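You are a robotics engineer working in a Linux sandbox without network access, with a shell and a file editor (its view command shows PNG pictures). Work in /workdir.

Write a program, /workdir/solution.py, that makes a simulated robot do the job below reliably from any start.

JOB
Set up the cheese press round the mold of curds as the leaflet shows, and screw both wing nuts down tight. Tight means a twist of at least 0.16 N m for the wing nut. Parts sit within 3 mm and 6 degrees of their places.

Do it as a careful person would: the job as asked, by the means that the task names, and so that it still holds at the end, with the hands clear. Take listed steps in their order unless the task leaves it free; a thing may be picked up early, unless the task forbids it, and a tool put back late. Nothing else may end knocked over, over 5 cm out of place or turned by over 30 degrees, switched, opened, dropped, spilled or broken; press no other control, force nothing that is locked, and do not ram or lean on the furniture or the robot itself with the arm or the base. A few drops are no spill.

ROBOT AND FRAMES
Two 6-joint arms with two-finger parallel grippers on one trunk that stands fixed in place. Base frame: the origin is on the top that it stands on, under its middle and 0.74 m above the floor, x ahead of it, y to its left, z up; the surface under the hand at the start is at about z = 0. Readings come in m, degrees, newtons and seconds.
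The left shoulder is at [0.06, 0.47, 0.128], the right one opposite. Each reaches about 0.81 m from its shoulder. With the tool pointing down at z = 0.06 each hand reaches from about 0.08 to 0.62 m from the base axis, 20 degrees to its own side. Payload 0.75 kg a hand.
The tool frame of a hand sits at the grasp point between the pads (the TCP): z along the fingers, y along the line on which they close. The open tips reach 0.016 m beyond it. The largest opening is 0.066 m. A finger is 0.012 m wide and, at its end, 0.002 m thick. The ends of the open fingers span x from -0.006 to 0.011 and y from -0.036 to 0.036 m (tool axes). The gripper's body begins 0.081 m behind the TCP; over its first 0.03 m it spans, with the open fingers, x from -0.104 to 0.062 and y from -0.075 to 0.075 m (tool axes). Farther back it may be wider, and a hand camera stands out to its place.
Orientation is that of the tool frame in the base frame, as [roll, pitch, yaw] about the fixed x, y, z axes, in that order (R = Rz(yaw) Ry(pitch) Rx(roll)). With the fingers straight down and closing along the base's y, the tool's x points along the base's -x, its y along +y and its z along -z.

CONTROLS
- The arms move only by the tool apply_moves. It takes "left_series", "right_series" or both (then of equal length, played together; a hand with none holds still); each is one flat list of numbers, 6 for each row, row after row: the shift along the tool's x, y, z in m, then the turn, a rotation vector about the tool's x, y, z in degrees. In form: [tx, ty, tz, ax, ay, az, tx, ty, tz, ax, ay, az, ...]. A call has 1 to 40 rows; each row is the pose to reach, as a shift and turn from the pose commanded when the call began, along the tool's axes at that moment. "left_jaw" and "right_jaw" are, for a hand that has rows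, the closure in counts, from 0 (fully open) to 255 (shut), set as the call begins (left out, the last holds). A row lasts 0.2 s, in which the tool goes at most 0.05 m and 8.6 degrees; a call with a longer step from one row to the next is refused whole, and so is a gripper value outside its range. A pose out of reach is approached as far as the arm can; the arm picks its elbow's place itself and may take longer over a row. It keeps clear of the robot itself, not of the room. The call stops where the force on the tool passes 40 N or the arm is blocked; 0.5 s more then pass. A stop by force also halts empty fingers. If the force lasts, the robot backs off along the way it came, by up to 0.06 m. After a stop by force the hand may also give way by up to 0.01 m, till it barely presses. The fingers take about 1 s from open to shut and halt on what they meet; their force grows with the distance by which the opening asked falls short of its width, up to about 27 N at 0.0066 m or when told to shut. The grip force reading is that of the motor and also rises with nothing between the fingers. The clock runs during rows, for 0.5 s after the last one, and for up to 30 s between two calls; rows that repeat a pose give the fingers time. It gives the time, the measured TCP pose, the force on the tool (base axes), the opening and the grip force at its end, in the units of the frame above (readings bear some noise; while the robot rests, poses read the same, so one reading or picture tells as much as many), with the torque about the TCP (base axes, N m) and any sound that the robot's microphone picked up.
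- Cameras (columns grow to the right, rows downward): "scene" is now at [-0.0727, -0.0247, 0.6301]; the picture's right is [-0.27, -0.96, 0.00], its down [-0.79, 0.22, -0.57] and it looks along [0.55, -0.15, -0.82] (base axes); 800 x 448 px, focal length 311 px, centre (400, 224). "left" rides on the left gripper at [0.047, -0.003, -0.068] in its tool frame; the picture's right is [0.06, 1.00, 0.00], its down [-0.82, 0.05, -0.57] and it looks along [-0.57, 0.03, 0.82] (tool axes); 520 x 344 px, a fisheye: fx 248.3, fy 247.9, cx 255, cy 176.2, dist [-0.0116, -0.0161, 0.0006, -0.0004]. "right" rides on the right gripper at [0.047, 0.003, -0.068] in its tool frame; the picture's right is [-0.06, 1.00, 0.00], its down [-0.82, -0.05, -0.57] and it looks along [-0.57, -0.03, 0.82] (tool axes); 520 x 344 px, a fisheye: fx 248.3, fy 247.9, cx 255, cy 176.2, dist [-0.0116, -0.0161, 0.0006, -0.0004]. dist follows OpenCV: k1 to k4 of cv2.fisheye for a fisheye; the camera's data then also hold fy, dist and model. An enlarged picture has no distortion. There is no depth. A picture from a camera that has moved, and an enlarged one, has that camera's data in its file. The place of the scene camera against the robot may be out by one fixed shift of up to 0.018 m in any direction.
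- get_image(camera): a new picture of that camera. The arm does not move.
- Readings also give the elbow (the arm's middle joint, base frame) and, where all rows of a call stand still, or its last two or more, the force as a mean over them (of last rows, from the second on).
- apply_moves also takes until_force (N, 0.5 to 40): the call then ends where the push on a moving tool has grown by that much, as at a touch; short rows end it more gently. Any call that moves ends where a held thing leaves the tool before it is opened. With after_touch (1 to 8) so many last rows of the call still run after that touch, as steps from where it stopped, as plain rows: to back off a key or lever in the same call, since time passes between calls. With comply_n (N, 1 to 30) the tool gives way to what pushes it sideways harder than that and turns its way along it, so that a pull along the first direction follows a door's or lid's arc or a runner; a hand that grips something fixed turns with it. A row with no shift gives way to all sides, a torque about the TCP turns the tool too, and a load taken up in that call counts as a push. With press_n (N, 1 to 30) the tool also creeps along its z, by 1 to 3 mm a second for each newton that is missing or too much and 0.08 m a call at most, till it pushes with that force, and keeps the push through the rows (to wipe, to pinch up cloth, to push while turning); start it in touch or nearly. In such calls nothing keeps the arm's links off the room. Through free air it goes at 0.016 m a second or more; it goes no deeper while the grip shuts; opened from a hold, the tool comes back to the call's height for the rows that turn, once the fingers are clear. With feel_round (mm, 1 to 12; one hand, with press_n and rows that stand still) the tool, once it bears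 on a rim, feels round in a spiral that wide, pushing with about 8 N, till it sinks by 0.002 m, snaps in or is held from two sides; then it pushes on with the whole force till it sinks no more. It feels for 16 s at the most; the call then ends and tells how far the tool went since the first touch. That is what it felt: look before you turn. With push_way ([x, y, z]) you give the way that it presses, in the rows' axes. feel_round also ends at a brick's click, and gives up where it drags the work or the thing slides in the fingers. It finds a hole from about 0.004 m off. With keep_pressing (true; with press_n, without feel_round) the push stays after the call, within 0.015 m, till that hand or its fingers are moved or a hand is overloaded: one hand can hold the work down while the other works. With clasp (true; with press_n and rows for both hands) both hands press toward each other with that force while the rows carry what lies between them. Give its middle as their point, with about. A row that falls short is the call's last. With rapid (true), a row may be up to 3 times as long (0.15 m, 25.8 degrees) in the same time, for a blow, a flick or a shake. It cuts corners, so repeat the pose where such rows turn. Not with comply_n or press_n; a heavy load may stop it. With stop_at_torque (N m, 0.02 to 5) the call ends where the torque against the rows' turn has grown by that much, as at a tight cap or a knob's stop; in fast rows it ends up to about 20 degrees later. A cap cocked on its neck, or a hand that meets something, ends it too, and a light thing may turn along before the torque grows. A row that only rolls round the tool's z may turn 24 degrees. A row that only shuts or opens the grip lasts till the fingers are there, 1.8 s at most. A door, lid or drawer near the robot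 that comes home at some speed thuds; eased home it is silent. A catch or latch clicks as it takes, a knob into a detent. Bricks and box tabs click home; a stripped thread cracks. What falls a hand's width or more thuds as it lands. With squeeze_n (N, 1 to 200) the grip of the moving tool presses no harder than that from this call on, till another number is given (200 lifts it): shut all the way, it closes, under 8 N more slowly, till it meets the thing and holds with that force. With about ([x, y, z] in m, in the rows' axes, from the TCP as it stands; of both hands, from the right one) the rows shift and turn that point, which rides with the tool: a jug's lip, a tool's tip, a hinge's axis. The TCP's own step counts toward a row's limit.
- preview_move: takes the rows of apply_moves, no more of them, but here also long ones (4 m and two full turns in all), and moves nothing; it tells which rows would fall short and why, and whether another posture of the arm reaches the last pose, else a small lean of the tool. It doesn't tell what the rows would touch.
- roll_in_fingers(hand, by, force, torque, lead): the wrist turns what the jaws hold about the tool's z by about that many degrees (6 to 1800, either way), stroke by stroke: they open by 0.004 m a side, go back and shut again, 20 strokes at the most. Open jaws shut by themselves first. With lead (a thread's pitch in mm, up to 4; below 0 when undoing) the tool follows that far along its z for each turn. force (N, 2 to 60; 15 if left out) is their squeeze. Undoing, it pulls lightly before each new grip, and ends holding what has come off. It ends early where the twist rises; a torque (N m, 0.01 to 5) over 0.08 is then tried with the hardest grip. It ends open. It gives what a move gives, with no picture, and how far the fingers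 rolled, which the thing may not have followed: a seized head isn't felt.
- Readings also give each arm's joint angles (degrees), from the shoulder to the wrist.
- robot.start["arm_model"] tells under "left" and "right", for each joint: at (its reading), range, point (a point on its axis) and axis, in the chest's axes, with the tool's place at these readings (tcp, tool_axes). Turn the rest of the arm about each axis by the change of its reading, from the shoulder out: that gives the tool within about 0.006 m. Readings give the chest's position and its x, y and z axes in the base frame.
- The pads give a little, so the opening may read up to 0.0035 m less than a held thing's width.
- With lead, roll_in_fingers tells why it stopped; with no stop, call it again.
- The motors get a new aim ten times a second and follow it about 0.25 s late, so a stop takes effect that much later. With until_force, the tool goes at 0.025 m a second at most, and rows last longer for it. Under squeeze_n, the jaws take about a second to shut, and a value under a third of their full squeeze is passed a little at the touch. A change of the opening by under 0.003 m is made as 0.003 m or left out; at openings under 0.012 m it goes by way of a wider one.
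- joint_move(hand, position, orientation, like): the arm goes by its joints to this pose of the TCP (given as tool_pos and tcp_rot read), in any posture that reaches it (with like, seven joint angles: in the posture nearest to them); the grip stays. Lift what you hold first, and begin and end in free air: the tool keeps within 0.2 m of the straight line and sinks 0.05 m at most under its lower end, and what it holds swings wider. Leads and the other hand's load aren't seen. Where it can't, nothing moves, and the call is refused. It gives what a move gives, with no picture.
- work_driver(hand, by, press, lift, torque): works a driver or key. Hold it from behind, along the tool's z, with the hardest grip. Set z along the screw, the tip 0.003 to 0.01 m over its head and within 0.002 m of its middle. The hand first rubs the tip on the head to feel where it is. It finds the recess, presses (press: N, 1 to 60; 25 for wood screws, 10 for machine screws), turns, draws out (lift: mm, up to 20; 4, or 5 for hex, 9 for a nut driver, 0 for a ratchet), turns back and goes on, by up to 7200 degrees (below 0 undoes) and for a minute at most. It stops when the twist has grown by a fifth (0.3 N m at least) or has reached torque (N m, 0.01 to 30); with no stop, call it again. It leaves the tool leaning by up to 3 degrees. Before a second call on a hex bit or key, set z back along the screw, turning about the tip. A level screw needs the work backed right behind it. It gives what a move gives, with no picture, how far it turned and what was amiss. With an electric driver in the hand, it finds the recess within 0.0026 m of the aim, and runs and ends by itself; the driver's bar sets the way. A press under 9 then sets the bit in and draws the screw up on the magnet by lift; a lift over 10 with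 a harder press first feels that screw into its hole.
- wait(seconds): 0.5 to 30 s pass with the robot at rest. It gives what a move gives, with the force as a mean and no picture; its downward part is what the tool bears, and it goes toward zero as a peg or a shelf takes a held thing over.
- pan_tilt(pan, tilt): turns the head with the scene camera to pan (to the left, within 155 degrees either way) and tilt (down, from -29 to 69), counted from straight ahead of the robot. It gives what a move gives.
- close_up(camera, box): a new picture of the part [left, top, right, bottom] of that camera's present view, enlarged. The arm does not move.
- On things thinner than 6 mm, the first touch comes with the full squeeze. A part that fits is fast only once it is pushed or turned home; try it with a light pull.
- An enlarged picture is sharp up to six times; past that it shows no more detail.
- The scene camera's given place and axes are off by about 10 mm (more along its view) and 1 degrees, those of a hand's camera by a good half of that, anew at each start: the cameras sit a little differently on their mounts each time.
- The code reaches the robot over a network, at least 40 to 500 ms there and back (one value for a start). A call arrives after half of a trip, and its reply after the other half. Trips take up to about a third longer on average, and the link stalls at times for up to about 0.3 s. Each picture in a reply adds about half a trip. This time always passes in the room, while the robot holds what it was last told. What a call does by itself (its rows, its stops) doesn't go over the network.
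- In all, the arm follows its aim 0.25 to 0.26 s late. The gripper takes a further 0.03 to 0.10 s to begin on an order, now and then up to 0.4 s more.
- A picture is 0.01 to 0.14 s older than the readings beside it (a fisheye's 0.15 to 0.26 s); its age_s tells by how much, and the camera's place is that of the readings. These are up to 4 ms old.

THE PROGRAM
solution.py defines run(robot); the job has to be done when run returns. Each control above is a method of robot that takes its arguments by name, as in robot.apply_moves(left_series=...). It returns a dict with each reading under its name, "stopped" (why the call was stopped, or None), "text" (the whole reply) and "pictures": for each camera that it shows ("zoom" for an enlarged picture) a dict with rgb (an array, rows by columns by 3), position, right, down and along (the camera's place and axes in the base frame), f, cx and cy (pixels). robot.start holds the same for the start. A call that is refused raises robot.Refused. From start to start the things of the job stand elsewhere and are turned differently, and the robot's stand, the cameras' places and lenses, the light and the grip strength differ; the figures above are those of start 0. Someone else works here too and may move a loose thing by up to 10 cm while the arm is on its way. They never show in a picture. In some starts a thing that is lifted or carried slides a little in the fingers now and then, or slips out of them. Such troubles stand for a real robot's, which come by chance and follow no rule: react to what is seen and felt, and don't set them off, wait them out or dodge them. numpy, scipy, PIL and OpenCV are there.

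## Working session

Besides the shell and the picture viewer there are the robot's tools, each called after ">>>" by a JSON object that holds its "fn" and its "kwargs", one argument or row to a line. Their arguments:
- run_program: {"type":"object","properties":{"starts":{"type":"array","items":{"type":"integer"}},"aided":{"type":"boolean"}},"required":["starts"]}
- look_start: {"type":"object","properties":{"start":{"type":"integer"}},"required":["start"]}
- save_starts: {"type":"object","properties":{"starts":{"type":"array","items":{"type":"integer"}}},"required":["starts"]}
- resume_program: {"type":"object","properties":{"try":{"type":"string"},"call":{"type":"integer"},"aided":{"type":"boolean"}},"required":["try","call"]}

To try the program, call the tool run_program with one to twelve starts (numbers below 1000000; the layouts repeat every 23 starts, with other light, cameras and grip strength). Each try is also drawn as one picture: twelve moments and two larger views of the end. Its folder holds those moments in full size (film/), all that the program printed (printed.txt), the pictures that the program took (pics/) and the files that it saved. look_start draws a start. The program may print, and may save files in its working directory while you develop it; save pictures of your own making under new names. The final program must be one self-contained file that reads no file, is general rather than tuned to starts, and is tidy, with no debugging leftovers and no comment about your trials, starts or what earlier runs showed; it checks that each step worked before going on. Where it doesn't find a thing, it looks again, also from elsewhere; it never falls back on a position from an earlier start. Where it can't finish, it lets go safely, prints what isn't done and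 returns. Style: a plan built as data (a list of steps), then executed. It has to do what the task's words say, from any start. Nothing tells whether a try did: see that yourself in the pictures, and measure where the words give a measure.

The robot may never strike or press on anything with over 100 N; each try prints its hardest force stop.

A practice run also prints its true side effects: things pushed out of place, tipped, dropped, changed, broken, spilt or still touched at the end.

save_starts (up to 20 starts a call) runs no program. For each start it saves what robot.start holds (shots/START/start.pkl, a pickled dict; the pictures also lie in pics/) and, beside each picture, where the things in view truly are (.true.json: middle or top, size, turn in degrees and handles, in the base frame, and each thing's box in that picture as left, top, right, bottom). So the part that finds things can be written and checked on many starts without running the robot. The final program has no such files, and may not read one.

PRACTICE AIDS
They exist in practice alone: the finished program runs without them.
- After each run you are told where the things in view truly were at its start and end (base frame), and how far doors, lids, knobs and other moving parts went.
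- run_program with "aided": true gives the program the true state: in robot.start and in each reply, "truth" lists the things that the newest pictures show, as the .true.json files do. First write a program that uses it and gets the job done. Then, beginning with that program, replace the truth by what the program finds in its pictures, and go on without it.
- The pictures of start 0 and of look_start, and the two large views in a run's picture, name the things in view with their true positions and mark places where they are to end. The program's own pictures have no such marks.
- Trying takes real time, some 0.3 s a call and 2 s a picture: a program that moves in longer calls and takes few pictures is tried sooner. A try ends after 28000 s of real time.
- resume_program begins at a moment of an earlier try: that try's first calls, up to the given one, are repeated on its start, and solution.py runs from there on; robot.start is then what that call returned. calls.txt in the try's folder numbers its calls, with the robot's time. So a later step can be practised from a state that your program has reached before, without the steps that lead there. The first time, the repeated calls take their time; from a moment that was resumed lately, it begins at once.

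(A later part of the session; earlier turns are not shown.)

```bash
cd /workdir; cat src/d_arm.py src/e_motion.py src/f_fit.py
```

```text
# ---------------------------------------------------------------- arms

JOINTS = [0, 1, 3, 4, 5, 6]
TOOL_AXES = pose([[0, 0, 1], [0, 1, 0], [-1, 0, 0]])
ELBOW_CRANK = np.arctan2(0.06, 0.3)
DEAD_BAND = np.array([0.1, 0.3, 0.4, 0.22, 0.18, 0.1]) * DEG
DEAD_BAND_BY_REACH = np.array([0, 1.1, 0, 0, 0, 0]) * DEG


class Linkage:
    """The kinematics of an arm with a given shoulder, link lengths and errors of its joint readings."""

    def __init__(self, shoulder, links, offsets=np.zeros(6)):
        self.shoulder, self.links, self.offsets = shoulder, links, offsets

    def frames(self, q):
        """The frames at the elbow, at the wrist and at the tool."""
        a = np.moveaxis(q + self.offsets, -1, 0)
        upper, fore, hand = self.links
        elbow = (self.shoulder @ turn('z', a[0]) @ turn('y', a[1] + ELBOW_CRANK) @ shift(z=upper)
                 @ turn('y', a[2] - ELBOW_CRANK - np.pi / 2))
        wrist = elbow @ shift(fore) @ turn('x', a[3]) @ turn('y', a[4])
        return elbow, wrist, wrist @ turn('x', a[5]) @ shift(hand) @ TOOL_AXES

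    def forward(self, q):
        return self.frames(q)[2]

    def solve(self, T):
        """The joint readings for tool poses, not a number where they are out of reach."""
        upper, fore, hand = self.links
        T = inverse(self.shoulder) @ T
        x, y, z = np.moveaxis(T[..., :3, 3] - hand * T[..., :3, 2], -1, 0)
        waist, level = np.arctan2(y, x), np.hypot(x, y)
        cosine = (level ** 2 + z ** 2 - upper ** 2 - fore ** 2) / (2 * upper * fore)
        bend = np.arccos(np.where(np.abs(cosine) <= 1, cosine, np.nan))
        lean = np.arctan2(level, z) - np.arctan2(fore * np.sin(bend), upper + fore * np.cos(bend))
        rest = turn('y', np.pi / 2 - lean - bend) @ turn('z', -waist) @ T @ TOOL_AXES.T
        angles = [waist, lean - ELBOW_CRANK, bend + ELBOW_CRANK, np.arctan2(rest[..., 1, 0], -rest[..., 2, 0]),
                  np.arccos(np.clip(rest[..., 0, 0], -1, 1)), np.arctan2(rest[..., 0, 1], rest[..., 0, 2])]
        return wrapped(np.stack(angles, -1) - self.offsets)


class Friction:
    """A Kalman filter for each joint: how far its command leads its reading, and how wide its dead band is."""

    def __init__(self):
        self.scale = np.ones(6)
        self.forget()

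    def forget(self):
        self.lead = np.zeros(6)
        self.doubt = np.tile(np.diag([DEG, 0.35]) ** 2, (6, 1, 1))

    def learn(self, band, moved):
        size, moving = np.linalg.norm(moved), np.abs(moved) > 0.15 * DEG
        self.doubt += np.diag([0.04 * DEG + 0.03 * size, 0.01 + 0.1 * size]) ** 2
        slopes = np.stack([np.ones(6), band * np.sign(np.where(moving, moved, self.lead))], -1)
        slopes *= (moving | (np.abs(self.lead) > band * self.scale))[:, None]
        shared = np.einsum('nij,nj->ni', self.doubt, slopes)
        gain = shared / ((shared * slopes).sum(1, keepdims=True) + (0.2 * DEG) ** 2)
        miss = self.lead - slopes[:, 1] * self.scale
        self.lead -= gain[:, 0] * miss
        self.scale = np.clip(self.scale + gain[:, 1] * miss, 0.3, 2.5)
        self.doubt -= gain[:, :, None] * shared[:, None]


class Arm(Linkage):
    """One arm as calibrated. Its linkage `given` is the one by which the robot reads and commands it."""

    def __init__(self, robot, side):
        self.robot, self.side, self.readings = robot, side, robot.start
        self.outward = 1 if side == 'left' else -1
        model = robot.start['arm_model'][side]
        shoulder, elbow, wrist = np.array(model['point'])[[1, 3, 5]]
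        super().__init__(pose(position=shoulder + np.round(robot.start['chest position'], 3)),
                         np.linalg.norm([elbow - shoulder, wrist - elbow, model['tcp'] - wrist], axis=1))
        self.given = Linkage(self.shoulder, self.links)
        self.limits = np.array(model['range'])[JOINTS] * DEG
        self.limits[2], self.limits[4, 0] = (24 * DEG, 156 * DEG), 12 * DEG
        self.lens = robot.start['pictures'][side]
        self.mount = self.given_mount = inverse(self.T) @ camera_pose(self.lens)
        self.friction = Friction()
        self.load = self.move = None

    def leeway(self, q):
        """How far joint angles are from the limits, a stretched elbow and a straight wrist."""
        return np.nan_to_num(np.minimum(q - self.limits[:, 0], self.limits[:, 1] - q).min(-1), nan=-1.0)

    @property
    def q(self):
        turned = Rotation.from_euler('xyz', self.readings[self.side + '_tcp_rot'], degrees=True)
        return self.given.solve(pose(turned.as_matrix(), self.readings[self.side + '_tool_pos']))

    @property
    def T(self):
        return self.forward(self.q)

    @property
    def gap(self):
        return self.readings[self.side + '_finger_gap']

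    @property
    def force(self):
        return np.array(self.readings[self.side + '_ft_force'])

    @property
    def twist(self):
        """The torque against a roll about the tool's z."""
        return -self.T[:3, 2] @ self.readings[self.side + '_ft_torque']

    def look(self, points):
        """An enlarged picture from the hand's camera of the part of its view that holds the points."""
        local = carry(inverse(self.T @ self.mount), points)
        angles = np.arctan2(np.linalg.norm(local[:, :2], axis=1, keepdims=True), local[:, 2:])
        pixels = self.lens['f'] * angles * unit(local[:, :2]) + [self.lens['cx'], self.lens['cy']]
        inset = np.array([60, 0])
        box = framed(pixels, inset, np.array(self.lens['rgb'].shape[1::-1]) - inset, 50)
        picture = self.robot.close_up(camera=self.side, box=box)['pictures']['zoom']
        return View(picture, self.T @ self.mount, [fingers(self.gap).at(self.T)] + self.carried())

    def carried(self):
        return [self.load.at(self.T @ self.load.T)] if self.load else []

    def dead_band(self, q):
        wrist = self.frames(q)[1][..., :2, 3]
        reach = np.linalg.norm(wrist - self.shoulder[:2, 3], axis=-1, keepdims=True)
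        return DEAD_BAND + DEAD_BAND_BY_REACH * np.maximum(reach - 0.18, 0)

    def command(self, rows, **options):
        """One call with rows in the robot's terms. Returns why it was stopped, if it was."""
        self.readings = self.robot.apply_moves(**{self.side + '_series': np.ravel(rows).tolist()}, **options)
        if self.readings['stopped']:
            self.friction.forget()
        elif 'out of reach' in self.readings['text']:
            self.friction.forget()
            raise Setback(f'the {self.side} arm cannot reach there')
        return self.readings['stopped']

    def roll(self, angle, step=22 * DEG, **options):
        """Turns the last joint and leaves the commands of the others as they are."""
        rows = 1 + int(abs(angle) / step)
        shares = np.minimum(np.arange(1, rows + 3) / rows, 1)
        aim = self.q + self.friction.lead + angle * np.eye(6)[5]
        stopped = self.command(np.outer(shares, angle / DEG * np.eye(6)[5]), **options)
        if not stopped:
            self.friction.lead = aim - self.q
        return stopped

    def set_gap(self, gap):
        self.roll(0.0, **{self.side + '_jaw': int(round(255 * (1 - np.clip(gap / OPENING, 0, 1))))})
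        self.friction.doubt[:, 0, 0] += (0.3 * DEG) ** 2

    def send(self, path, free=True, **options):
        """One call that takes the joints along a path, leading each by its friction.

        Nothing is learnt from it unless the hand is free. Returns why it was stopped, if it was.
        """
        before, friction = self.q, self.friction
        bands, aims, last = self.dead_band(path) * friction.scale, [], before
        lead = np.clip(friction.lead, -bands[0], bands[0])
        for q, band in zip(path, bands):
            moving = np.abs(q - last) > 0.06 * DEG
            lead, last = np.where(moving, np.sign(q - last) * band, lead), np.where(moving, q, last)
            aims.append(q + lead)
        steps = inverse(self.given.forward(before + friction.lead)) @ self.given.forward(np.array(aims))
        stopped = self.command(difference(steps, np.eye(4)) / ([1] * 3 + [DEG] * 3), **options)
        if not stopped:
            friction.lead = aims[-1] - self.q
            if free:
                friction.learn(self.dead_band(self.q), self.q - before)
        return stopped


# ---------------------------------------------------------------- ways through the room

ROW_SHIFT, ROW_TURN = 0.035, 7 * DEG
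JOINT_COST = np.array([1.0, 1.0, 1.0, 0.3, 0.4, 0.15])


def hand_balls(gap, load=None):
    """Balls (x, y, z, radius) that fill the gripper and its load, in the tool's frame."""
    fine = fingers(gap).skin(3 * MM)
    points = [fingers(gap).skin(12 * MM), fine[fine[:, 2] > 6 * MM]] + ([load.skin(12 * MM)] if load else [])
    return np.concatenate([PALM, np.pad(np.concatenate(points), ((0, 0), (0, 1)))])


def clearance(arm, q, balls, obstacles):
    """How far the arm stays from the obstacles, for each row of joint angles."""
    elbow, wrist, tool = arm.frames(q)
    forearm = carry(elbow, np.linspace(0.06, 0.26, 6)[:, None] * [1, 0, 0])
    centres = np.concatenate([carry(tool, balls[:, :3]), forearm], -2)
    radii = np.concatenate([balls[:, 3], np.full(6, 0.04)])
    return np.min([(body.distance(centres, 0.08) - radii).min(-1) for body in obstacles], 0)


def joint_line(arm, a, b, step=ROW_SHIFT, turn_step=ROW_TURN):
    """Rows from joint angles a to b, none of which moves the tool by more than a step."""
    tools = arm.forward(np.linspace(a, b, 21))
    moves = difference(inverse(tools[:-1]) @ tools[1:], np.eye(4))
    rows = 20 * max(np.linalg.norm(moves[:, :3], axis=1).max() / step,
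                    np.linalg.norm(moves[:, 3:], axis=1).max() / turn_step)
    return np.linspace(a, b, int(rows) + 2)[1:]


def detours(arm, ends):
    """Joint angles beside the line between two ends, drawn back and up, with the tool's lean kept."""
    lifts = shift(*np.transpose(corners((0, -0.08, -0.15), [0], (0.02, 0.06, 0.11, 0.17))))
    steps = np.array([[waist * arm.outward, shoulder, elbow, 0, -shoulder - elbow, 0] for waist, shoulder, elbow
                      in corners((0, 18), (0, -7, -15, -28, -45), (-15, 0, 15, 35))]) * DEG
    vias = (np.linspace(*ends, 3)[:, None] + steps).reshape(-1, 6)
    vias[:, 4] = np.minimum(vias[:, 4], arm.limits[4, 1] - 4 * DEG)
    vias = np.concatenate([vias, arm.solve(lifts[:, None] @ arm.forward(ends)).reshape(-1, 6)])
    return vias[arm.leeway(vias) > 3 * DEG]


def route(arm, goal, balls, obstacles, margin, allowed=None):
    """The corners of the shortest way to joint angles that keeps a margin round the obstacles."""
    ends = np.array([arm.q, goal])
    vias = detours(arm, ends)
    if allowed:
        vias = vias[allowed(arm.forward(vias))]
    stops = np.concatenate([ends, vias[clearance(arm, vias, balls, obstacles) > margin + 5 * MM]])
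    needed = np.minimum(clearance(arm, stops, balls, obstacles) - 2 * MM, margin)
    costs = np.linalg.norm((stops[:, None] - stops) * JOINT_COST, axis=-1) + 0.1
    clear = set()

    def blocked(i, j):
        q = joint_line(arm, stops[i], stops[j], 12 * MM, 6 * DEG)
        if allowed and not allowed(arm.forward(q)).all():
            return True
        gone = np.arange(1, len(q) + 1)
        wanted = np.minimum(margin, np.minimum(needed[i] + 2 * MM * gone, needed[j] + 2 * MM * (len(q) - gone)))
        return any(np.any(clearance(arm, q[k::4], balls, obstacles) < wanted[k::4]) for k in (2, 0, 1, 3) if k < len(q))

    for _ in range(400):
        before = dijkstra(costs, indices=0, return_predecessors=True)[1]
        if before[1] < 0:
            break
        way = [1]
        while way[0]:
            way.insert(0, before[way[0]])
        for i, j in zip(way, way[1:]):
            if (i, j) not in clear and blocked(i, j):
                costs[i, j] = np.inf
                costs[[i, j]] *= 1.05
                break
            clear.add((i, j))
        else:
            return stops[way[1:]]
    raise Setback(f'the {arm.side} arm finds no free way')


def follow(arm, goal, step=ROW_SHIFT, **options):
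    """Moves straight by the joints and comes to rest. Returns why it was stopped, if it was."""
    rows = np.concatenate([joint_line(arm, arm.q, goal, step), [goal]])
    for part in np.array_split(rows, 1 + len(rows) // 40):
        stopped = arm.send(part, **options)
        if stopped:
            return stopped
    return None


def slide(arm, T, step=10 * MM, **options):
    """Takes the tool along a straight line to a pose near by."""
    start = arm.T
    whole = difference(T, start)
    rows = 1 + int(max(np.linalg.norm(whole[:3]) / step, np.linalg.norm(whole[3:]) / (4 * DEG)))
    path = arm.solve(np.array([nudged(start, whole * share) for share in np.linspace(0, 1, rows + 1)[1:]]))
    if not np.isfinite(path).all() or np.abs(np.diff([arm.q, *path], axis=0)).max() > 45 * DEG:
        raise Setback(f'the {arm.side} arm cannot reach there')
    stopped = arm.send(path[[*range(rows), -1]], **options)
    if stopped:
        raise Setback(f'the {arm.side} arm was stopped: {stopped}')


def align(arm, T, points, tolerance, tries=6):
    """Corrects the tool's pose till some points that ride with it are where that pose would have them."""
    for _ in range(tries):
        misses = (carry(T, points) - carry(arm.T, points)) * [1, 1, 0.5]
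        if np.linalg.norm(misses, axis=-1).max() < tolerance:
            break
        slide(arm, T)


def viewpoints(arm, aim, distance, obstacles, margin, chance, size=1500):
    """Joint angles, drawn by chance, from which the hand's camera looks down on a point."""
    draw = chance.uniform
    tools = (turn('z', draw(-np.pi, np.pi, size)) @ turn('y', np.pi + draw(0, 50 * DEG, size))
             @ turn('z', draw(-np.pi, np.pi, size)))
    sights = distance * draw(0.8, 1.2, (size, 1)) * unit(draw([-0.25, -0.6, 1], [0.25, -0.25, 1], (size, 3)))
    tools[:, :3, 3] = aim - np.einsum('nij,nj->ni', tools[:, :3, :3], carry(arm.mount, sights))
    q = arm.solve(tools)
    q = q[(arm.leeway(q) > 8 * DEG) & (unit((tools @ arm.mount)[:, :3, 3] - aim)[:, 2] > 0.7)]
    return q[clearance(arm, q, hand_balls(OPENING), obstacles) > margin]


# ---------------------------------------------------------------- fitting shapes to pictures

def settle(T, spread, gather, reaches):
    """Moves a pose till its points lie on what is seen of them; returns it with its information matrix.

    The pose is known beforehand to within spread, along and about its own axes. gather(T, reach)
    lists what is seen within reach as (view, points, pixels, normals, weights).
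    """
    basis = np.kron(np.eye(2), T[:3, :3])
    origin, prior = T, basis @ np.diag(1 / np.square(spread)) @ basis.T
    for reach in reaches:
        sightings = [(view, carry(inverse(T), points), *rest) for view, points, *rest in gather(T, reach)]
        for softness in (0.8, 0.5, 0.3, 0.3):
            information, pull = prior.copy(), prior @ difference(T, origin)
            for view, points, pixels, normals, weights in sightings:
                points = carry(T, points)
                seen = view.project(points)
                misses = ((seen - pixels) * normals).sum(-1)
                slopes = np.stack([((view.project(points + 1e-5 * way) - seen) * normals).sum(-1) / 1e-5
                                   for way in np.eye(3)], -1)
                slopes = np.concatenate([slopes, np.cross(points - T[:3, 3], slopes)], -1)
                scale = view.scale(T[:3, 3])
                weights = weights / (1 + (misses / max(softness * reach * scale, 0.8)) ** 2) ** 2
                weights = weights / (1 + (scale * max(0.3 * MM, 0.3 * reach)) ** 2)
                information += slopes.T @ (slopes * weights[:, None])
                pull += slopes.T @ (misses * weights)
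            T = nudged(T, -np.linalg.solve(information, pull))
    return T, information


def edge_sightings(body, view, reach, others=()):
    """The edges that a picture shows within reach of a body's outline."""
    scale = view.scale(body.centre)
    others = [other for other in (*others, *view.screens) if other.solids is not body.solids]
    points, tangents = body.outline(view.eye, max(4 / scale, np.linalg.norm(body.half) / 25), others)
    shown = view.shows(points, 4)
    if not shown.any():
        return []
    pixels, normals, contrast = view.edges(points[shown], tangents[shown], max(reach * scale, 1.5))
    return [(view, points[shown], pixels, normals, np.clip(contrast / 0.06 - 0.2, 0, 1))]


def fitted(body, views, spread, reaches, others=(), pivot=None):
    """The body, moved till its outline lies on the edges in the pictures.

    The spread (mm and degrees) holds for the pivot, a pose that moves with the body. Reaches are in mm.
    """
    pivot = shift(*body.centre) if pivot is None else pivot
    fixed = inverse(pivot) @ body.T

    def gather(T, reach):
        return [sighting for view in views for sighting in edge_sightings(body.at(T @ fixed), view, reach, others)]
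    return body.at(settle(pivot, spread * UNITS, gather, millimetres(*reaches))[0] @ fixed)


def edge_support(body, view, others=()):
    """The share of a body's outline that the picture bears out."""
    for _, points, pixels, _, weights in edge_sightings(body, view, 1.2 * MM, others):
        misses = np.linalg.norm(view.project(points) - pixels, axis=1)
        return np.mean(weights * np.exp(-(misses / (1 + 0.5 * MM * view.scale(body.centre))) ** 2))
    return 0.0


def best_fit(body, view, spread, others, pivot):
    """The fit that a picture bears out best, tried from several sides of a guess, as (support, body)."""
    def fit(step):
        start = body.at(pivot @ nudged(np.eye(4), 1.4 * step * UNITS) @ inverse(pivot) @ body.T)
        found = fitted(start, [view], spread, (3, 2, 1, 1), others, pivot)
        return edge_support(found, view, others) - 0.06 * step.any(), found

    steps = [np.zeros(6), *np.diag(spread), *-np.diag(spread)]
    return max((fit(step) for step in steps), key=lambda pair: pair[0])
```

```bash
cd /workdir; cat src/f_search.py src/g_calibrate.py src/h_bench.py
```

```text
# ---------------------------------------------------------------- searching pictures for shapes

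def above(value, width):
    return 0.5 + 0.5 * np.tanh(value / width)


def tinted(rgb, white, tint):
    """How well each pixel has a tint, as a number from 0 to 1."""
    r, g, b = np.moveaxis(np.log((rgb + 8) / (white + 8)), -1, 0)
    red, yellow = r - g, g - b
    return {
        'blue': lambda: above(-0.1 - red, 0.04),
        'yellow': lambda: above(yellow - 0.65, 0.15),
        'brown': lambda: above(red - 0.6 * yellow - 0.13, 0.05) * above(0.8 - yellow, 0.1),
        'wood': lambda: above(yellow - 1.25 * red - 0.1, 0.06) * above(0.7 - yellow, 0.1) * above(red - 0.02, 0.04),
        'black': lambda: above(-1.0 - g, 0.25) * above(0.3 - yellow, 0.1),
        'plain': lambda: above(0.13 - red, 0.04) * above(red + 0.12, 0.04),
    }[tint]().astype(np.float32)


def edge_field(rgb):
    """Two pictures that hold the strength and twice the direction of the edges."""
    scaled = np.log(rgb + 25)
    down, right = np.gradient(blurred(scaled, 0.6), axis=(0, 1))
    field = np.stack([(down ** 2 - right ** 2).sum(-1), 2 * (down * right).sum(-1)], -1)
    return blurred(field / (np.linalg.norm(field, axis=-1, keepdims=True) + 0.06 ** 2), 0.7)


def stencil(body, view, cell, half):
    """What edge_field and a tint would show of a body on the level of its centre, half cells round it."""
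    def flat(points):
        return (view.on_level(view.project(points), body.centre[2]) - body.centre)[:, :2] / cell + half

    points, tangents = body.outline(view.eye, 1.5 * cell)
    along = unit(flat(points + 0.1 * MM * tangents) - flat(points))
    edges = np.zeros((2 * half + 1, 2 * half + 1, 2))
    np.add.at(edges, tuple(np.clip(np.round(flat(points)), 0, 2 * half).astype(int).T),
              np.stack([along[:, 1] ** 2 - along[:, 0] ** 2, -2 * along[:, 0] * along[:, 1]], -1))
    inside = np.zeros(edges.shape[:2], np.uint8)
    for rim in body.rims:
        cv2.fillConvexPoly(inside, cv2.convexHull(np.round(flat(carry(body.T, rim))[:, ::-1]).astype(np.int32)), 1)
    around = cv2.dilate(inside, np.ones((7, 7))) - inside
    return np.dstack([edges / len(points), 0.5 * (inside / inside.sum() - around / around.sum())]).astype(np.float32)


def search(shape, turns, view, middle, radius, tint=None):
    """For each turn of a shape, the two places near a point where the picture shows it best, as (merit, body)."""
    size = np.linalg.norm(shape.half)
    cell = np.clip(size / 24, 0.9 * MM, 2.6 * MM)
    half = int(1.3 * size / cell) + 4
    steps = np.arange(-2 * (half + int(radius / cell)), 2 * (half + int(radius / cell)) + 1) * cell / 2
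    rgb = blurred(view.from_above(shift(*middle), steps, steps), 0.8)[::2, ::2]
    features = np.dstack([edge_field(rgb), tint(rgb) if tint else 0 * rgb[..., 0]]).astype(np.float32)
    found = []
    for T in turns:
        body = shape.at(shift(*middle) @ T @ shift(*-shape.middle))
        match = cv2.matchTemplate(features, stencil(body, view, cell, half), cv2.TM_CCORR)
        for _ in range(2):
            row, column = np.unravel_index(match.argmax(), match.shape)
            offset = (np.array([row, column]) - len(match) // 2) * cell
            found.append((match[row, column], body.at(shift(*offset) @ body.T)))
            cv2.circle(match, (int(column), int(row)), int(size / cell), 0, -1)
    return found


def crossing(eyes, points):
    """The point that is nearest to the lines from the eyes through the points."""
    rays = unit(np.array(points) - eyes)
    aside = np.eye(3) - rays[:, :, None] * rays[:, None]
    return np.linalg.solve(aside.sum(0), np.einsum('nij,nj->i', aside, eyes))


def recognised(kind, views, guess, others):
    """The part as pictures from several sides show it near a guess, and how well they bear it out."""
    def judged(body):
        body = fitted(body, views, [4, 4, 4, 12, 12, 12], (3, 2, 1.5, 1, 1), others)
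        return np.mean([edge_support(body, view, others) for view in views]), body

    finds = zip(*(search(kind.shape, kind.usual + kind.odd, view, guess.centre, 0.02)[::2] for view in views))
    starts = [guess]
    for find in sorted(finds, key=lambda find: -sum(merit for merit, _ in find))[:6]:
        centres = [body.centre for _, body in find]
        body = find[0][1]
        starts.append(body.at(shift(*crossing([view.eye for view in views], centres) - body.centre) @ body.T))
    return judged(max(map(judged, starts), key=lambda pair: pair[0])[1])


# ---------------------------------------------------------------- calibration

GRAIN = 0.8 * MM
ARM_SPREAD = np.array([15 * MM, 15 * MM, 2 * MM, 0.25 * DEG, 0.25 * DEG, 0]
                      + [3 * DEG] * 6 + [8 * MM] * 3 + [0.7 * DEG] * 3)


def find_slab(view):
    """The pose of the press: its slab is the rectangle with less colour than the table round it."""
    xs, ys = np.arange(-0.35, 0.35, 2 * MM), np.arange(-0.45, 0.45, 2 * MM)
    best = []
    for yaw in np.arange(-30, 31, 3) * DEG:
        T = shift(0.33, 0, SLAB[2]) @ turn('z', yaw)
        rgb = view.from_above(T, xs, ys)
        pale = np.log(rgb.min(-1) + 10) - 0.7 * np.log(rgb.max(-1) + 10)
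        rows, columns = np.round(SLAB[:2] / (2 * MM)).astype(int)
        inside = cv2.blur(pale, (columns, rows))
        sides = [np.roll(cv2.blur(pale, size), way * offset, axis) for way in (-1, 1)
                 for size, offset, axis in (((columns, 8), rows // 2 + 12, 0), ((8, rows), columns // 2 + 6, 1))]
        merit = inside - 0.5 * np.max(sides, 0) - 0.5 * np.mean(sides, 0)
        merit *= (np.abs(xs[:, None]) < 0.13) & (np.abs(ys) < 0.2)
        i, j = np.unravel_index(merit.argmax(), merit.shape)
        best.append((merit[i, j], T @ shift(xs[i], ys[j], -SLAB[2])))
    return max(best, key=lambda found: found[0])[1]


def marble_sightings(T, marble, view, reach):
    """Where a picture shows patches of the slab's veins, which marble holds as seen from above."""
    top, border, half = T @ shift(z=SLAB[2]), int(reach / GRAIN) + 2, 18 if reach > 5 * MM else 11
    xs, ys = ((np.arange(-border, count + border) - count // 2) * GRAIN for count in marble.shape)
    seen = view.from_above(top, xs, ys).mean(-1)
    points, found = [], []
    for i, j in itertools.product(*(np.arange(half, count - half, 20) for count in marble.shape)):
        patch = marble[i - half:i + half + 1, j - half:j + half + 1]
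        window = seen[i - half:i + half + 1 + 2 * border, j - half:j + half + 1 + 2 * border]
        match = cv2.matchTemplate(window, patch, cv2.TM_CCOEFF_NORMED)
        a, b = np.unravel_index(match.argmax(), match.shape)
        if match[a, b] > 0.7 and 0 < min(a, b) and max(a, b) < 2 * border:
            points.append([xs[i + border], ys[j + border], 0])
            found.append([xs[i + a] + GRAIN * peak(*match[a - 1:a + 2, b]),
                          ys[j + b] + GRAIN * peak(*match[a, b - 1:b + 2]), 0])
    if len(points) < 6:
        raise Setback('the hand camera does not see the slab')
    points, pixels = carry(top, points), view.project(carry(top, found))
    return [(view, points, pixels, np.tile(normal, (len(points), 1)), np.full(len(points), 4.0))
            for normal in np.eye(2)]


def camera_by_press(view, press, marble):
    """The true pose of a hand's camera, and the matrix that weighs the press's misplacement as seen by it."""
    def gather(T, reach):
        edges = edge_sightings(PRESS.at(T), view, reach) if reach < 2 * MM else []
        return marble_sightings(T, marble, view, max(reach, 2 * MM)) + edges
    T, information = settle(press, [0.03] * 3 + [0.1] * 3, gather, np.array([45, 15, 4, 2, 1, 1]) * MM)
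    spread = inverse(information) + np.diag([0.2 * MM] * 3 + [0.05 * DEG] * 3) ** 2
    return press @ inverse(T) @ view.T, np.linalg.cholesky(inverse(spread)).T


def with_errors(arm, errors):
    """An arm's linkage and its camera's mount, given the errors of its shoulder, joints and mount."""
    linkage = Linkage(nudged(arm.given.shoulder, errors[:6]), arm.links, errors[6:12])
    return linkage, arm.given_mount @ nudged(np.eye(4), errors[12:])


def camera_model(arm, q, errors):
    linkage, mount = with_errors(arm, errors)
    return linkage.forward(q) @ mount


def telling_poses(arm, press, obstacles, count):
    """Joint angles from which the hand's camera sees the slab, chosen to tell the arm's errors apart."""
    q = viewpoints(arm, carry(press, SLAB[2] * UP), 0.25, obstacles, 0.05, np.random.default_rng(0))
    plain = inverse(camera_model(arm, q, 0 * ARM_SPREAD))
    slopes = np.stack([difference(inverse(press) @ camera_model(arm, q, errors) @ plain @ press, np.eye(4))
                       for errors in np.diag(ARM_SPREAD / 100)], -1) * 100
    slopes = slopes / np.array([0.3 * MM] * 3 + [0.1 * DEG] * 3)[:, None]
    gains, information, chosen = np.swapaxes(slopes, 1, 2) @ slopes, np.eye(len(ARM_SPREAD)), []
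    for _ in range(count):
        chosen.append(np.linalg.slogdet(information + gains)[1].argmax())
        information = information + gains[chosen[-1]]
        gains[chosen[-1]] = 0
    return sorted(q[chosen], key=lambda angles: angles[5] * arm.outward)


def adjust_arm(arm, press, sights):
    """Sets an arm's errors so as to explain its sights of the press. Returns what is left unexplained."""
    q, cameras, weights = (np.array(column) for column in zip(*sights))

    def misses(scaled):
        misplaced = difference(camera_model(arm, q, scaled * ARM_SPREAD) @ inverse(cameras) @ press, press)
        return np.concatenate([scaled, np.einsum('nij,nj->ni', weights, misplaced).ravel()])

    result = least_squares(misses, least_squares(misses, 0 * ARM_SPREAD).x, loss='soft_l1', f_scale=2)
    linkage, arm.mount = with_errors(arm, result.x * ARM_SPREAD)
    arm.shoulder, arm.offsets = linkage.shoulder, linkage.offsets
    return np.median(np.abs(result.fun))


# ---------------------------------------------------------------- the bench

class Bench:
    """The robot and what it knows of the table."""

    def __init__(self, robot):
        self.robot = robot
        self.arms = [Arm(robot, 'left'), Arm(robot, 'right')]
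        self.chance = np.random.default_rng(0)
        self.overview = self.press = self.marble = self.white = None
        self.boards = []
        self.loose = {name: [] for name in KINDS}
        self.mounted, self.mistaken = {}, []

    def things(self, *ignored):
        """The press, the boards and the parts."""
        bodies = [PRESS.at(self.press), *self.boards, *self.mounted.values(), *sum(self.loose.values(), [])]
        return [body for body in bodies if body not in ignored]

    def obstacles(self, *ignored):
        room = [TABLE if self.boards else TABLE.at(shift(z=0.08)), STAND]
        return room if self.press is None else room + [LEAFLET.at(self.press), *self.things(*ignored)]

    def level(self, point):
        """The height of the table, or of the board, under a point."""
        probe = np.array([[*point[:2], BOARD_TOP / 2]])
        return BOARD_TOP * any(board.distance(probe)[0] < 0 for board in self.boards)

    def travel(self, arm, goal, margin=0.015, allowed=None):
        balls = hand_balls(arm.gap, arm.load)
        for corner in route(arm, goal, balls, self.obstacles(), margin, allowed):
            stopped = follow(arm, corner)
            if stopped:
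                raise Setback(f'the {arm.side} arm was stopped: {stopped}')

    def park(self, *arms):
        for arm in arms:
            home = shift(0.27, 0.56 * arm.outward, 0.3) @ turn('y', np.pi)
            if np.linalg.norm(arm.T[:3, 3] - home[:3, 3]) > 0.03:
                self.travel(arm, arm.solve(home), 0.025)

    def look(self, points):
        """An enlarged picture from the scene camera of the part of its view that holds the points."""
        box = framed(self.overview.project(points).reshape(-1, 2), np.zeros(2), self.overview.size, [130, 73])
        return View(self.robot.close_up(camera='scene', box=box)['pictures']['zoom'], self.overview.T)

    def find_press(self):
        for arm in self.arms:
            high = shift(z=max(0.28 - arm.T[2, 3], 0.0)) @ arm.T
            if arm.leeway(arm.solve(high)) > 0:
                follow(arm, arm.solve(high))
            self.park(arm)
        self.robot.pan_tilt(pan=0, tilt=55)
        picture = self.robot.get_image(camera='scene')['pictures']['scene']
        self.overview = View(picture, camera_pose(picture))
        press = PRESS.at(find_slab(self.overview))
        view = self.look(surroundings(press, 0.02))
        press = fitted(press, [view], [30, 30, 15, 1.5, 1.5, 5], (12, 8, 5, 3, 2, 1, 1), pivot=press.T)
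        self.press = shift(*press.T[:2, 3]) @ turn('z', heading(press.T))
        view.T = self.overview.T = self.press @ inverse(press.T) @ view.T
        xs, ys = (np.arange(-count, count + 1) * GRAIN for count in (SLAB[:2] / 2 / GRAIN).astype(int) - 4)
        top = view.from_above(self.press @ shift(z=SLAB[2]), xs, ys)
        self.marble, self.white = top.mean(-1), np.median(top, (0, 1))

    def calibrate(self):
        self.find_press()
        for arm in self.arms:
            sights = []
            for q in telling_poses(arm, self.press, self.obstacles(), 10):
                self.travel(arm, q, 0.03)
                view = arm.look(carry(self.press, corners((-0.1, 0.1), (-0.14, 0.14), [SLAB[2]])))
                try:
                    sights.append((arm.q, *camera_by_press(view, self.press, self.marble)))
                except Setback:
                    continue
                adjust_arm(arm, self.press, sights)
            self.park(arm)

    def tint(self, name):
        return lambda rgb: tinted(rgb, self.white, name)

    def find_boards(self, views):
        boards = []
        for side, view in views.items():
            yaws = list(turn('z', np.arange(-44, 45, 2) * DEG))
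            found = search(BOARD, yaws, view, np.array([0.34, 0.3 * side, BOARD_TOP / 2]), 0.15, self.tint('blue'))
            board = fitted(max(found, key=lambda pair: pair[0])[1], [view], [5, 5, 0.01, 0.01, 0.01, 2], (5, 3, 2, 1))
            boards += [board] + [PEGS.at(board.T)] * (side < 0)
        self.boards = boards

    def doubt(self, body):
        """How much less likely a find is because a closer look has already failed there."""
        return 0.2 * sum(other.solids is body.solids and np.linalg.norm(other.centre - body.centre) < 0.02
                         for other in self.mistaken)

    def scan(self, kind, views):
        """The places on the table where the scene camera may be showing a kind of part, likeliest first."""
        taken = [STAND, LEAFLET.at(self.press), *self.things(*self.boards)]
        found, tint, steps = [], self.tint(kind.tint), np.arange(-0.056, 0.057, 4 * MM)
        for x, y in itertools.product(np.arange(0.11, 0.6, 0.11), np.arange(-0.605, 0.61, 0.11)):
            view, middle = views[np.sign(y)], np.array([x, y, BOARD_TOP / 2 + kind.shape.middle[2]])
            places = middle + np.array(corners(steps, steps, [0]))
            places = places[blurred(tint(view.from_above(shift(*middle), steps, steps)), 1).ravel() > 0.45]
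            if len(places) and not hidden(places, view.eye, taken[1:], 2 * MM).all():
                found += [(*pair, view) for pair in search(kind.shape, kind.usual, view, middle, 0.06, tint)]
        for merit, body, view in sorted(found, key=lambda find: self.doubt(find[1]) - find[0]):
            height = body.centre[2] - body.skin(0.01)[:, 2].min() + self.level(body.centre)
            centre = view.on_level(view.project(body.centre), height)
            if merit > 0.35 and min(other.distance(centre[None])[0] for other in taken) > 0.9 * body.half.min():
                body = fitted(body.at(shift(*centre - body.centre) @ body.T), [view], [3, 3, 0.5, 3, 3, 5], (3, 2, 1))
                taken.append(body)
                yield body

    def survey(self):
        """Finds the boards and the loose parts with the scene camera."""
        self.park(*self.arms)
        views = {side: self.look(np.array(corners((0.05, 0.62), (0, 0.65 * side), (0, 0.05)))) for side in (1, -1)}
        self.find_boards(views)
        self.loose = {name: [] for name in KINDS}
        for name, kind in KINDS.items():
            missing = kind.count - sum(body.solids is kind.shape.solids for body in self.mounted.values())
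            self.loose[name] = list(itertools.islice(self.scan(kind, views), missing))

    def views_of(self, arm, body):
        """Two pictures of a body from the hand's camera, taken from different sides."""
        size, others = np.linalg.norm(body.half), self.things(body)
        q = viewpoints(arm, body.centre, 0.15 + size, self.obstacles(), 0.025, self.chance)
        if len(q) < 10:
            raise Setback(f'the {arm.side} hand cannot look there')
        q = q[:150]
        eyes = (arm.forward(q) @ arm.mount)[:, :3, 3]
        points = body.skin(size / 2)
        points = points[np.linspace(0, len(points) - 1, 16).astype(int)]
        screened = hidden(np.tile(points, (len(q), 1)), np.repeat(eyes, len(points), 0), others, -MM)
        rays = unit(eyes - body.centre)
        merit = rays[:, 2] - 2 * screened.reshape(len(q), -1).mean(1)
        views = []
        for _ in range(2):
            best = (merit - 0.15 * np.linalg.norm((q - arm.q) * JOINT_COST, axis=1)).argmax()
            self.travel(arm, q[best], 0.02)
            views.append(arm.look(surroundings(body, 0.02)))
            merit += 2 * np.minimum(np.linalg.norm(rays - rays[best], axis=1), 0.75)
        return views

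    def inspect(self, kind, guess):
        """Measures a part with the camera of the nearer hand."""
        arm = min(self.arms, key=lambda arm: np.linalg.norm((arm.shoulder[:3, 3] + arm.T[:3, 3] / 4
                                                             - 1.25 * guess.centre)[:2]))
        self.park(*(other for other in self.arms if other is not arm))
        support, body = recognised(kind, self.views_of(arm, guess), guess, self.things(guess))
        if support < 0.4:
            self.mistaken.append(guess)
            raise Setback('the part is not where it was expected')
        return body

    def forget(self, body):
        self.loose = {name: [other for other in bodies if other is not body] for name, bodies in self.loose.items()}
```

```bash
cd /workdir; cat dev/build.py dev/ed.py dev/rec.py dev/trace.py dev/e6.py dev/e8.py dev/off.py
```

```text
import sys,glob
def source(): return ''.join(open(f).read() for f in sorted(glob.glob('/workdir/src/*.py')))
if __name__=='__main__':
    s=source()
    if len(sys.argv)>1:
        s=s.replace('def run(robot)','def main(robot)')+open('/workdir/dev/rec.py').read()
        for f in sys.argv[1:]:
            if ':' in f:
                import pickle,base64
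                run,name=f.split(':'); st=pickle.load(open(f'/workdir/runs/{run}/states.pkl','rb'))[name]; print('resume at call',pickle.loads(st)['calls'])
                s+=f'\nSTATE={base64.b64encode(st)!r}\nFROM={name!r}\n'
            elif f!='rec': s+='\n'+open(f).read()
    open('/workdir/solution.py','w').write(s); compile(s,'solution.py','exec'); print(len(s.splitlines()),'lines')
def sub(f,a,b):
    f='/workdir/'+(f if '/' in f else [g for g in __import__('glob').glob('src/*.py',root_dir='/workdir') if g[4:].startswith(f)][0])
    s=open(f).read(); assert s.count(a)==1,(f,s.count(a),a); open(f,'w').write(s.replace(a,b))
def between(f,a,b,new):
    f='/workdir/'+(f if '/' in f else [g for g in __import__('glob').glob('src/*.py',root_dir='/workdir') if g[4:].startswith(f)][0])
    s=open(f).read(); i=s.index(a); j=s.index(b,i+1) if b else len(s); open(f,'w').write(s[:i]+new+s[j:])


# ---- dev recorder
import pickle, time as _time, traceback
class Rec:
    def __init__(s, robot):
        s._r = robot; s.start = robot.start; s.Refused = robot.Refused; s.log = [('start', {}, robot.start)]
    def __getattr__(s, name):
        def f(**kw):
            try:
                r = getattr(s._r, name)(**kw)
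            except s.Refused as e:
                s.log.append((name, kw, {'refused': str(e)})); raise
            s.log.append((name, kw, r)); return r
        return f
    def save(s):
        out = []
        for n, k, r in s.log:
            r = dict(r)
            r['pictures'] = {c: {**p, 'rgb': cv2.imencode('.jpg', np.asarray(p['rgb']), [1, 96])[1] if False else None} for c, p in r.get('pictures', {}).items()}
            out.append((n, k, r))
        pickle.dump(out, open('log.pkl', 'wb'))
def run(robot):
    np.set_printoptions(precision=2, suppress=True, linewidth=170)
    rec = Rec(robot)
    try:
        main(rec)
    except Exception:
        print(traceback.format_exc())
    finally:
        rec.save()

# ---- dev tracing
import os
_T=dict(n=0,views=[],b=None,F=None)
def _calls(): return len(_T['b'].robot.log)-1 if _T['b'] else 0
def _say(*a): print(f'[{_calls()}]',*a,flush=True)
def _kind(body): return next((k for k,v in KINDS.items() if v.shape.solids is body.solids),'?')
def _truth(body):
    for n,k,r in _T['b'].robot.log[::-1][:3]:
        if r.get('truth'):
            c=[carry(frame_of(_T['b']),t['centre'])-body.centre for t in r['truth'] if _kind(body) in t['name']]
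            if c: return 'err '+str(-min(c,key=np.linalg.norm)/MM)
    return ''
def _pic(tag,view,bodies,others=()):
    im=view.raw.copy()
    for b,col in [(b,(0,255,0)) for b in bodies]:
        P,_=b.outline(view.eye,7/view.scale(b.centre),[o for o in (*others,*view.screens) if o.solids is not b.solids])
        for u in view.project(P):
            if abs(u).max()<5000: cv2.circle(im,tuple(np.round(u*16).astype(int).tolist()),14,col,-1,cv2.LINE_AA,4)
    _T['n']+=1; cv2.imwrite(f"v{_T['n']:03d}_{_calls()}_{tag}.jpg",im[...,::-1])
def _pk(b): return (_kind(b) if _kind(b)!='?' else next((k for k in('PRESS','BOARD','PEGS') if globals()[k].solids is b.solids),'fingers'),b.T,b.half)
def _keep(tag,views,body,others,**k):
    _T['views'].append(dict(tag=tag,call=_calls(),body=_pk(body),others=[_pk(o) for o in others],truth=_T['b'].robot.log[-1][2].get('truth'),F=frame_of(_T['b']),
        views=[(dict(jpg=cv2.imencode('.jpg',v.raw,[1,97])[1],f=v.f,cx=v.centre[0]+.5,cy=v.centre[1]+.5),v.T,[_pk(o) for o in v.screens]) for v in views],**k))
def _wrap(holder,name):
    def deco(f):
        old=holder[name] if isinstance(holder,dict) else getattr(holder,name)
        new=lambda *a,**k:f(old,*a,**k)
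        holder.__setitem__(name,new) if isinstance(holder,dict) else setattr(holder,name,new)
    return deco
G=globals()
@_wrap(Bench,'__init__')
def _(old,s,r): _T['b']=s; old(s,r)
@_wrap(Arm,'look')
def _(old,s,p): _T['arm']=s; _T['view']=old(s,p); return _T['view']
@_wrap(Setback,'__init__')
def _(old,s,*a): old(s,*a); _say('SETBACK',*a)
@_wrap(Bench,'survey')
def _(old,s,*a,**k):
    t=_time.process_time(); r=old(s,*a,**k); _say('survey',round(_time.process_time()-t),'s',{k:[(b.centre/MM).round().astype(int).tolist() for b in v] for k,v in s.loose.items() if v}); return r
@_wrap(G,'recognised')
def _(old,kind,views,guess,others):
    s,b=old(kind,views,guess,others); _say(' seen',_kind(b),f'{s:.2f}',b.centre/MM,f'tilt {tilt(b.T)/DEG:.1f} roll {np.arcsin(b.T[2,0])/DEG:.0f}',_truth(b))
    for v in views: _pic('seen_'+_kind(b),v,[b],others)
    _keep('seen',views,guess,others,result=b.T); return s,b
@_wrap(G,'best_fit')
def _(old,body,view,spread,others,P):
    s,b=old(body,view,spread,others,P)
    if _T['arm'].load or s<0.6: _say('  held',_kind(b),f'{s:.2f}',(difference(inverse(P)@b.T@inverse(body.T)@P,np.eye(4))/UNITS).round(1),f'gap {_T["arm"].gap/MM:.1f}',_truth(b))
    _pic('held_'+_kind(b),view,[b],others); _keep('held',[view],body,others,result=b.T,tool=P,held=True); return s,b
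@_wrap(G,'check_unmoved')
def _(old,bench,arm,body,guess):
    try: old(bench,arm,body,guess)
    except Setback: _pic('moved_'+_kind(body),_T['view'],[body],bench.things(guess)); _say('  ',_truth(body)); raise
    finally: _keep('unmoved',[_T['view']],body,bench.things(guess),tool=arm.T)
@_wrap(G,'best_move')
def _(old,bench,grips,body,place):
    t=_time.process_time(); m=old(bench,grips,body,place); t=round(_time.process_time()-t,1)
    if not m: _say(' no move',t); return m
    ln=lambda T:round(np.arccos(-T[2,2])/DEG)
    _say(' move',m.arm.side,f'cost {m.cost:.2f} width {m.grip.width/MM:.0f} open {m.grip.opening/MM:.0f} gripcost {m.grip.cost} lean',ln(m.body.T@m.grip.T),ln(m.goal@m.grip.T),'to',m.goal[:3,3]/MM,round(tilt(m.goal)/DEG),t,'s'); return m
@_wrap(G,'lower')
def _(old,arm,start,level,*a):
    p=(arm.T@arm.load.T)[:3,3]; h=old(arm,start,level,*a); _say('  lowered',(p/MM).round(1),'->',((arm.T@arm.load.T)[:3,3]/MM).round(1),f'left {h/MM:.1f}',arm.readings[arm.side+'_ft_force'],_truth(arm.carried()[0])); return h
@_wrap(G,'start_thread')
def _(old,arm):
    z=arm.T[2,3]; r=old(arm); _say('  thread',r,f'dz {(arm.T[2,3]-z)/MM:.1f}',arm.force,f'gap {arm.gap/MM:.1f}',_truth(arm.carried()[0])); return r
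@_wrap(G,'half_turn')
def _(old,bench,arm,name,*a):
    c=_calls(); r=old(bench,arm,name,*a); L=[x[2] for x in bench.robot.log[c:] if 'stop_at_torque' in x[1]][-1]
    _say('  turn',arm.side,f'{r[0]/DEG:.0f} twist {r[1]:.2f} z {bench.mounted[name].T[2,3]/MM:.1f} calls {_calls()-c}',L[arm.side+'_ft_force'],_truth(bench.mounted[name]),(L['stopped'] or '')[:90],L.get('sound') or ''); return r
@_wrap(G,'align')
def _(old,arm,T,points,tol,*a):
    c=_calls(); r=old(arm,T,points,tol,*a)
    if _calls()-c>3: _say('  align',_calls()-c,'calls',(difference(arm.T,T)/UNITS).round(1))
    return r
def checkpoint(bench,name):
    _say('STEP',name,'t',bench.arms[0].readings['clock'],bench.arms[1].readings['clock'])
    def arm(a):
        d={k:v for k,v in a.__dict__.items() if k not in('robot','readings','given','friction','load','lens','move')}
        d['lens']={**a.lens,'rgb':a.lens['rgb'].shape}
        return d,copy.deepcopy(a.friction.__dict__),(a.given.shoulder,a.given.links),a.load and _pk(a.load)
    o=bench.overview
    rest={k:v for k,v in bench.__dict__.items() if k not in('mistaken','robot','arms','overview','boards','loose','mounted')}
    _T.setdefault('states',{})[name]=pickle.dumps(dict(calls=_calls()+_T.get('before',0),rest=rest,over=(o.T,o.f,o.centre,o.size),boards=[_pk(b) for b in bench.boards],
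        loose={k:[b.T for b in v] for k,v in bench.loose.items()},mounted={k:_pk(b) for k,b in bench.mounted.items()},arms=[arm(a) for a in bench.arms]))
def _unpk(p): return (KINDS[p[0]].shape if p[0] in KINDS else G[p[0]]).at(p[1])
def restored(robot):
    import base64
    S=pickle.loads(base64.b64decode(STATE)); b=Bench.__new__(Bench); _T['b']=b; b.robot=robot; b.mistaken=[]; b.__dict__.update(S['rest']); r=robot.wait(seconds=0.5); _T['before']=S['calls']
    o=b.overview=View.__new__(View); o.T,o.f,o.centre,o.size=S['over']; o.screens=()
    b.boards=[_unpk(p) for p in S['boards']]; b.loose={k:[KINDS[k].shape.at(T) for T in v] for k,v in S['loose'].items()}; b.mounted={k:_unpk(p) for k,p in S['mounted'].items()}; b.arms=[]
    for d,f,g,l in S['arms']:
        a=Arm.__new__(Arm); a.__dict__.update(d); a.robot,a.readings,a.given,a.friction,a.load=robot,r,Linkage(*g),Friction(),l and _unpk(l)
        a.move=None; a.friction.__dict__.update(f); a.lens['rgb']=np.zeros(a.lens['rgb']); b.arms.append(a)
    return b
@_wrap(G,'mount')
def _(old,bench,step,*a,**k):
    checkpoint(bench,step.name); return old(bench,step,*a,**k)
@_wrap(Rec,'save')
def _(old,s):
    old(s); pickle.dump(_T['views'],open('views.pkl','wb')); pickle.dump(_T.get('states'),open('states.pkl','wb')); print('cpu',round(_time.process_time()))
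def main(robot):
    if 'STATE' in G: b=restored(robot)
    else: b=Bench(robot); b.calibrate(); b.survey()
    for step in PLAN[:8]:
        if step.name in b.mounted: continue
        for i in range(3):
            try: mount(b,step); break
            except Setback: clear_hands(b); b.survey()
        else: return
    checkpoint(b,'held')
def main(robot):
    b=restored(robot); a=b.arms[1]; st=PLAN[7]
    nut=NUT.at(shift(*(b.press@shift(y=-.1))[:2,3],.1845)@turn('z',85*DEG+heading(b.press))); a.load=None; a.friction.forget(); b.mounted[st.name]=nut
    a.set_gap(.056); slide(a,shift(z=.04)@a.T)
    for i in range(4):
        try: mount(b,PLAN[8]); break
        except Setback: clear_hands(b); b.survey()
    name=PLAN[8].name; a=b.arms[0]; reach_nut(b,a,name)
    while b.mounted[name].T[2,3]>.1848: half_turn(b,a,name,.15,22*DEG)
    slide(a,shift(z=.04)@a.T)
    checkpoint(b,'down')
from data import *
def restore(run,name,n=None):
    S=pickle.loads(pickle.load(open(f'/workdir/runs/{run}/states.pkl','rb'))[name]); f=Fake(n or int(run.split('start')[1])%20)
    b=Bench(f); b.__dict__.update(S['rest'])
    b.boards=[unpk(p) for p in S['boards']]; b.loose={k:[KINDS[k].shape.at(T) for T in v] for k,v in S['loose'].items()}; b.mounted={k:unpk(p) for k,p in S['mounted'].items()}
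    for a,(d,fr,g,l) in zip(b.arms,S['arms']): a.__dict__.update({k:v for k,v in d.items() if k!='lens'})
    return b
```

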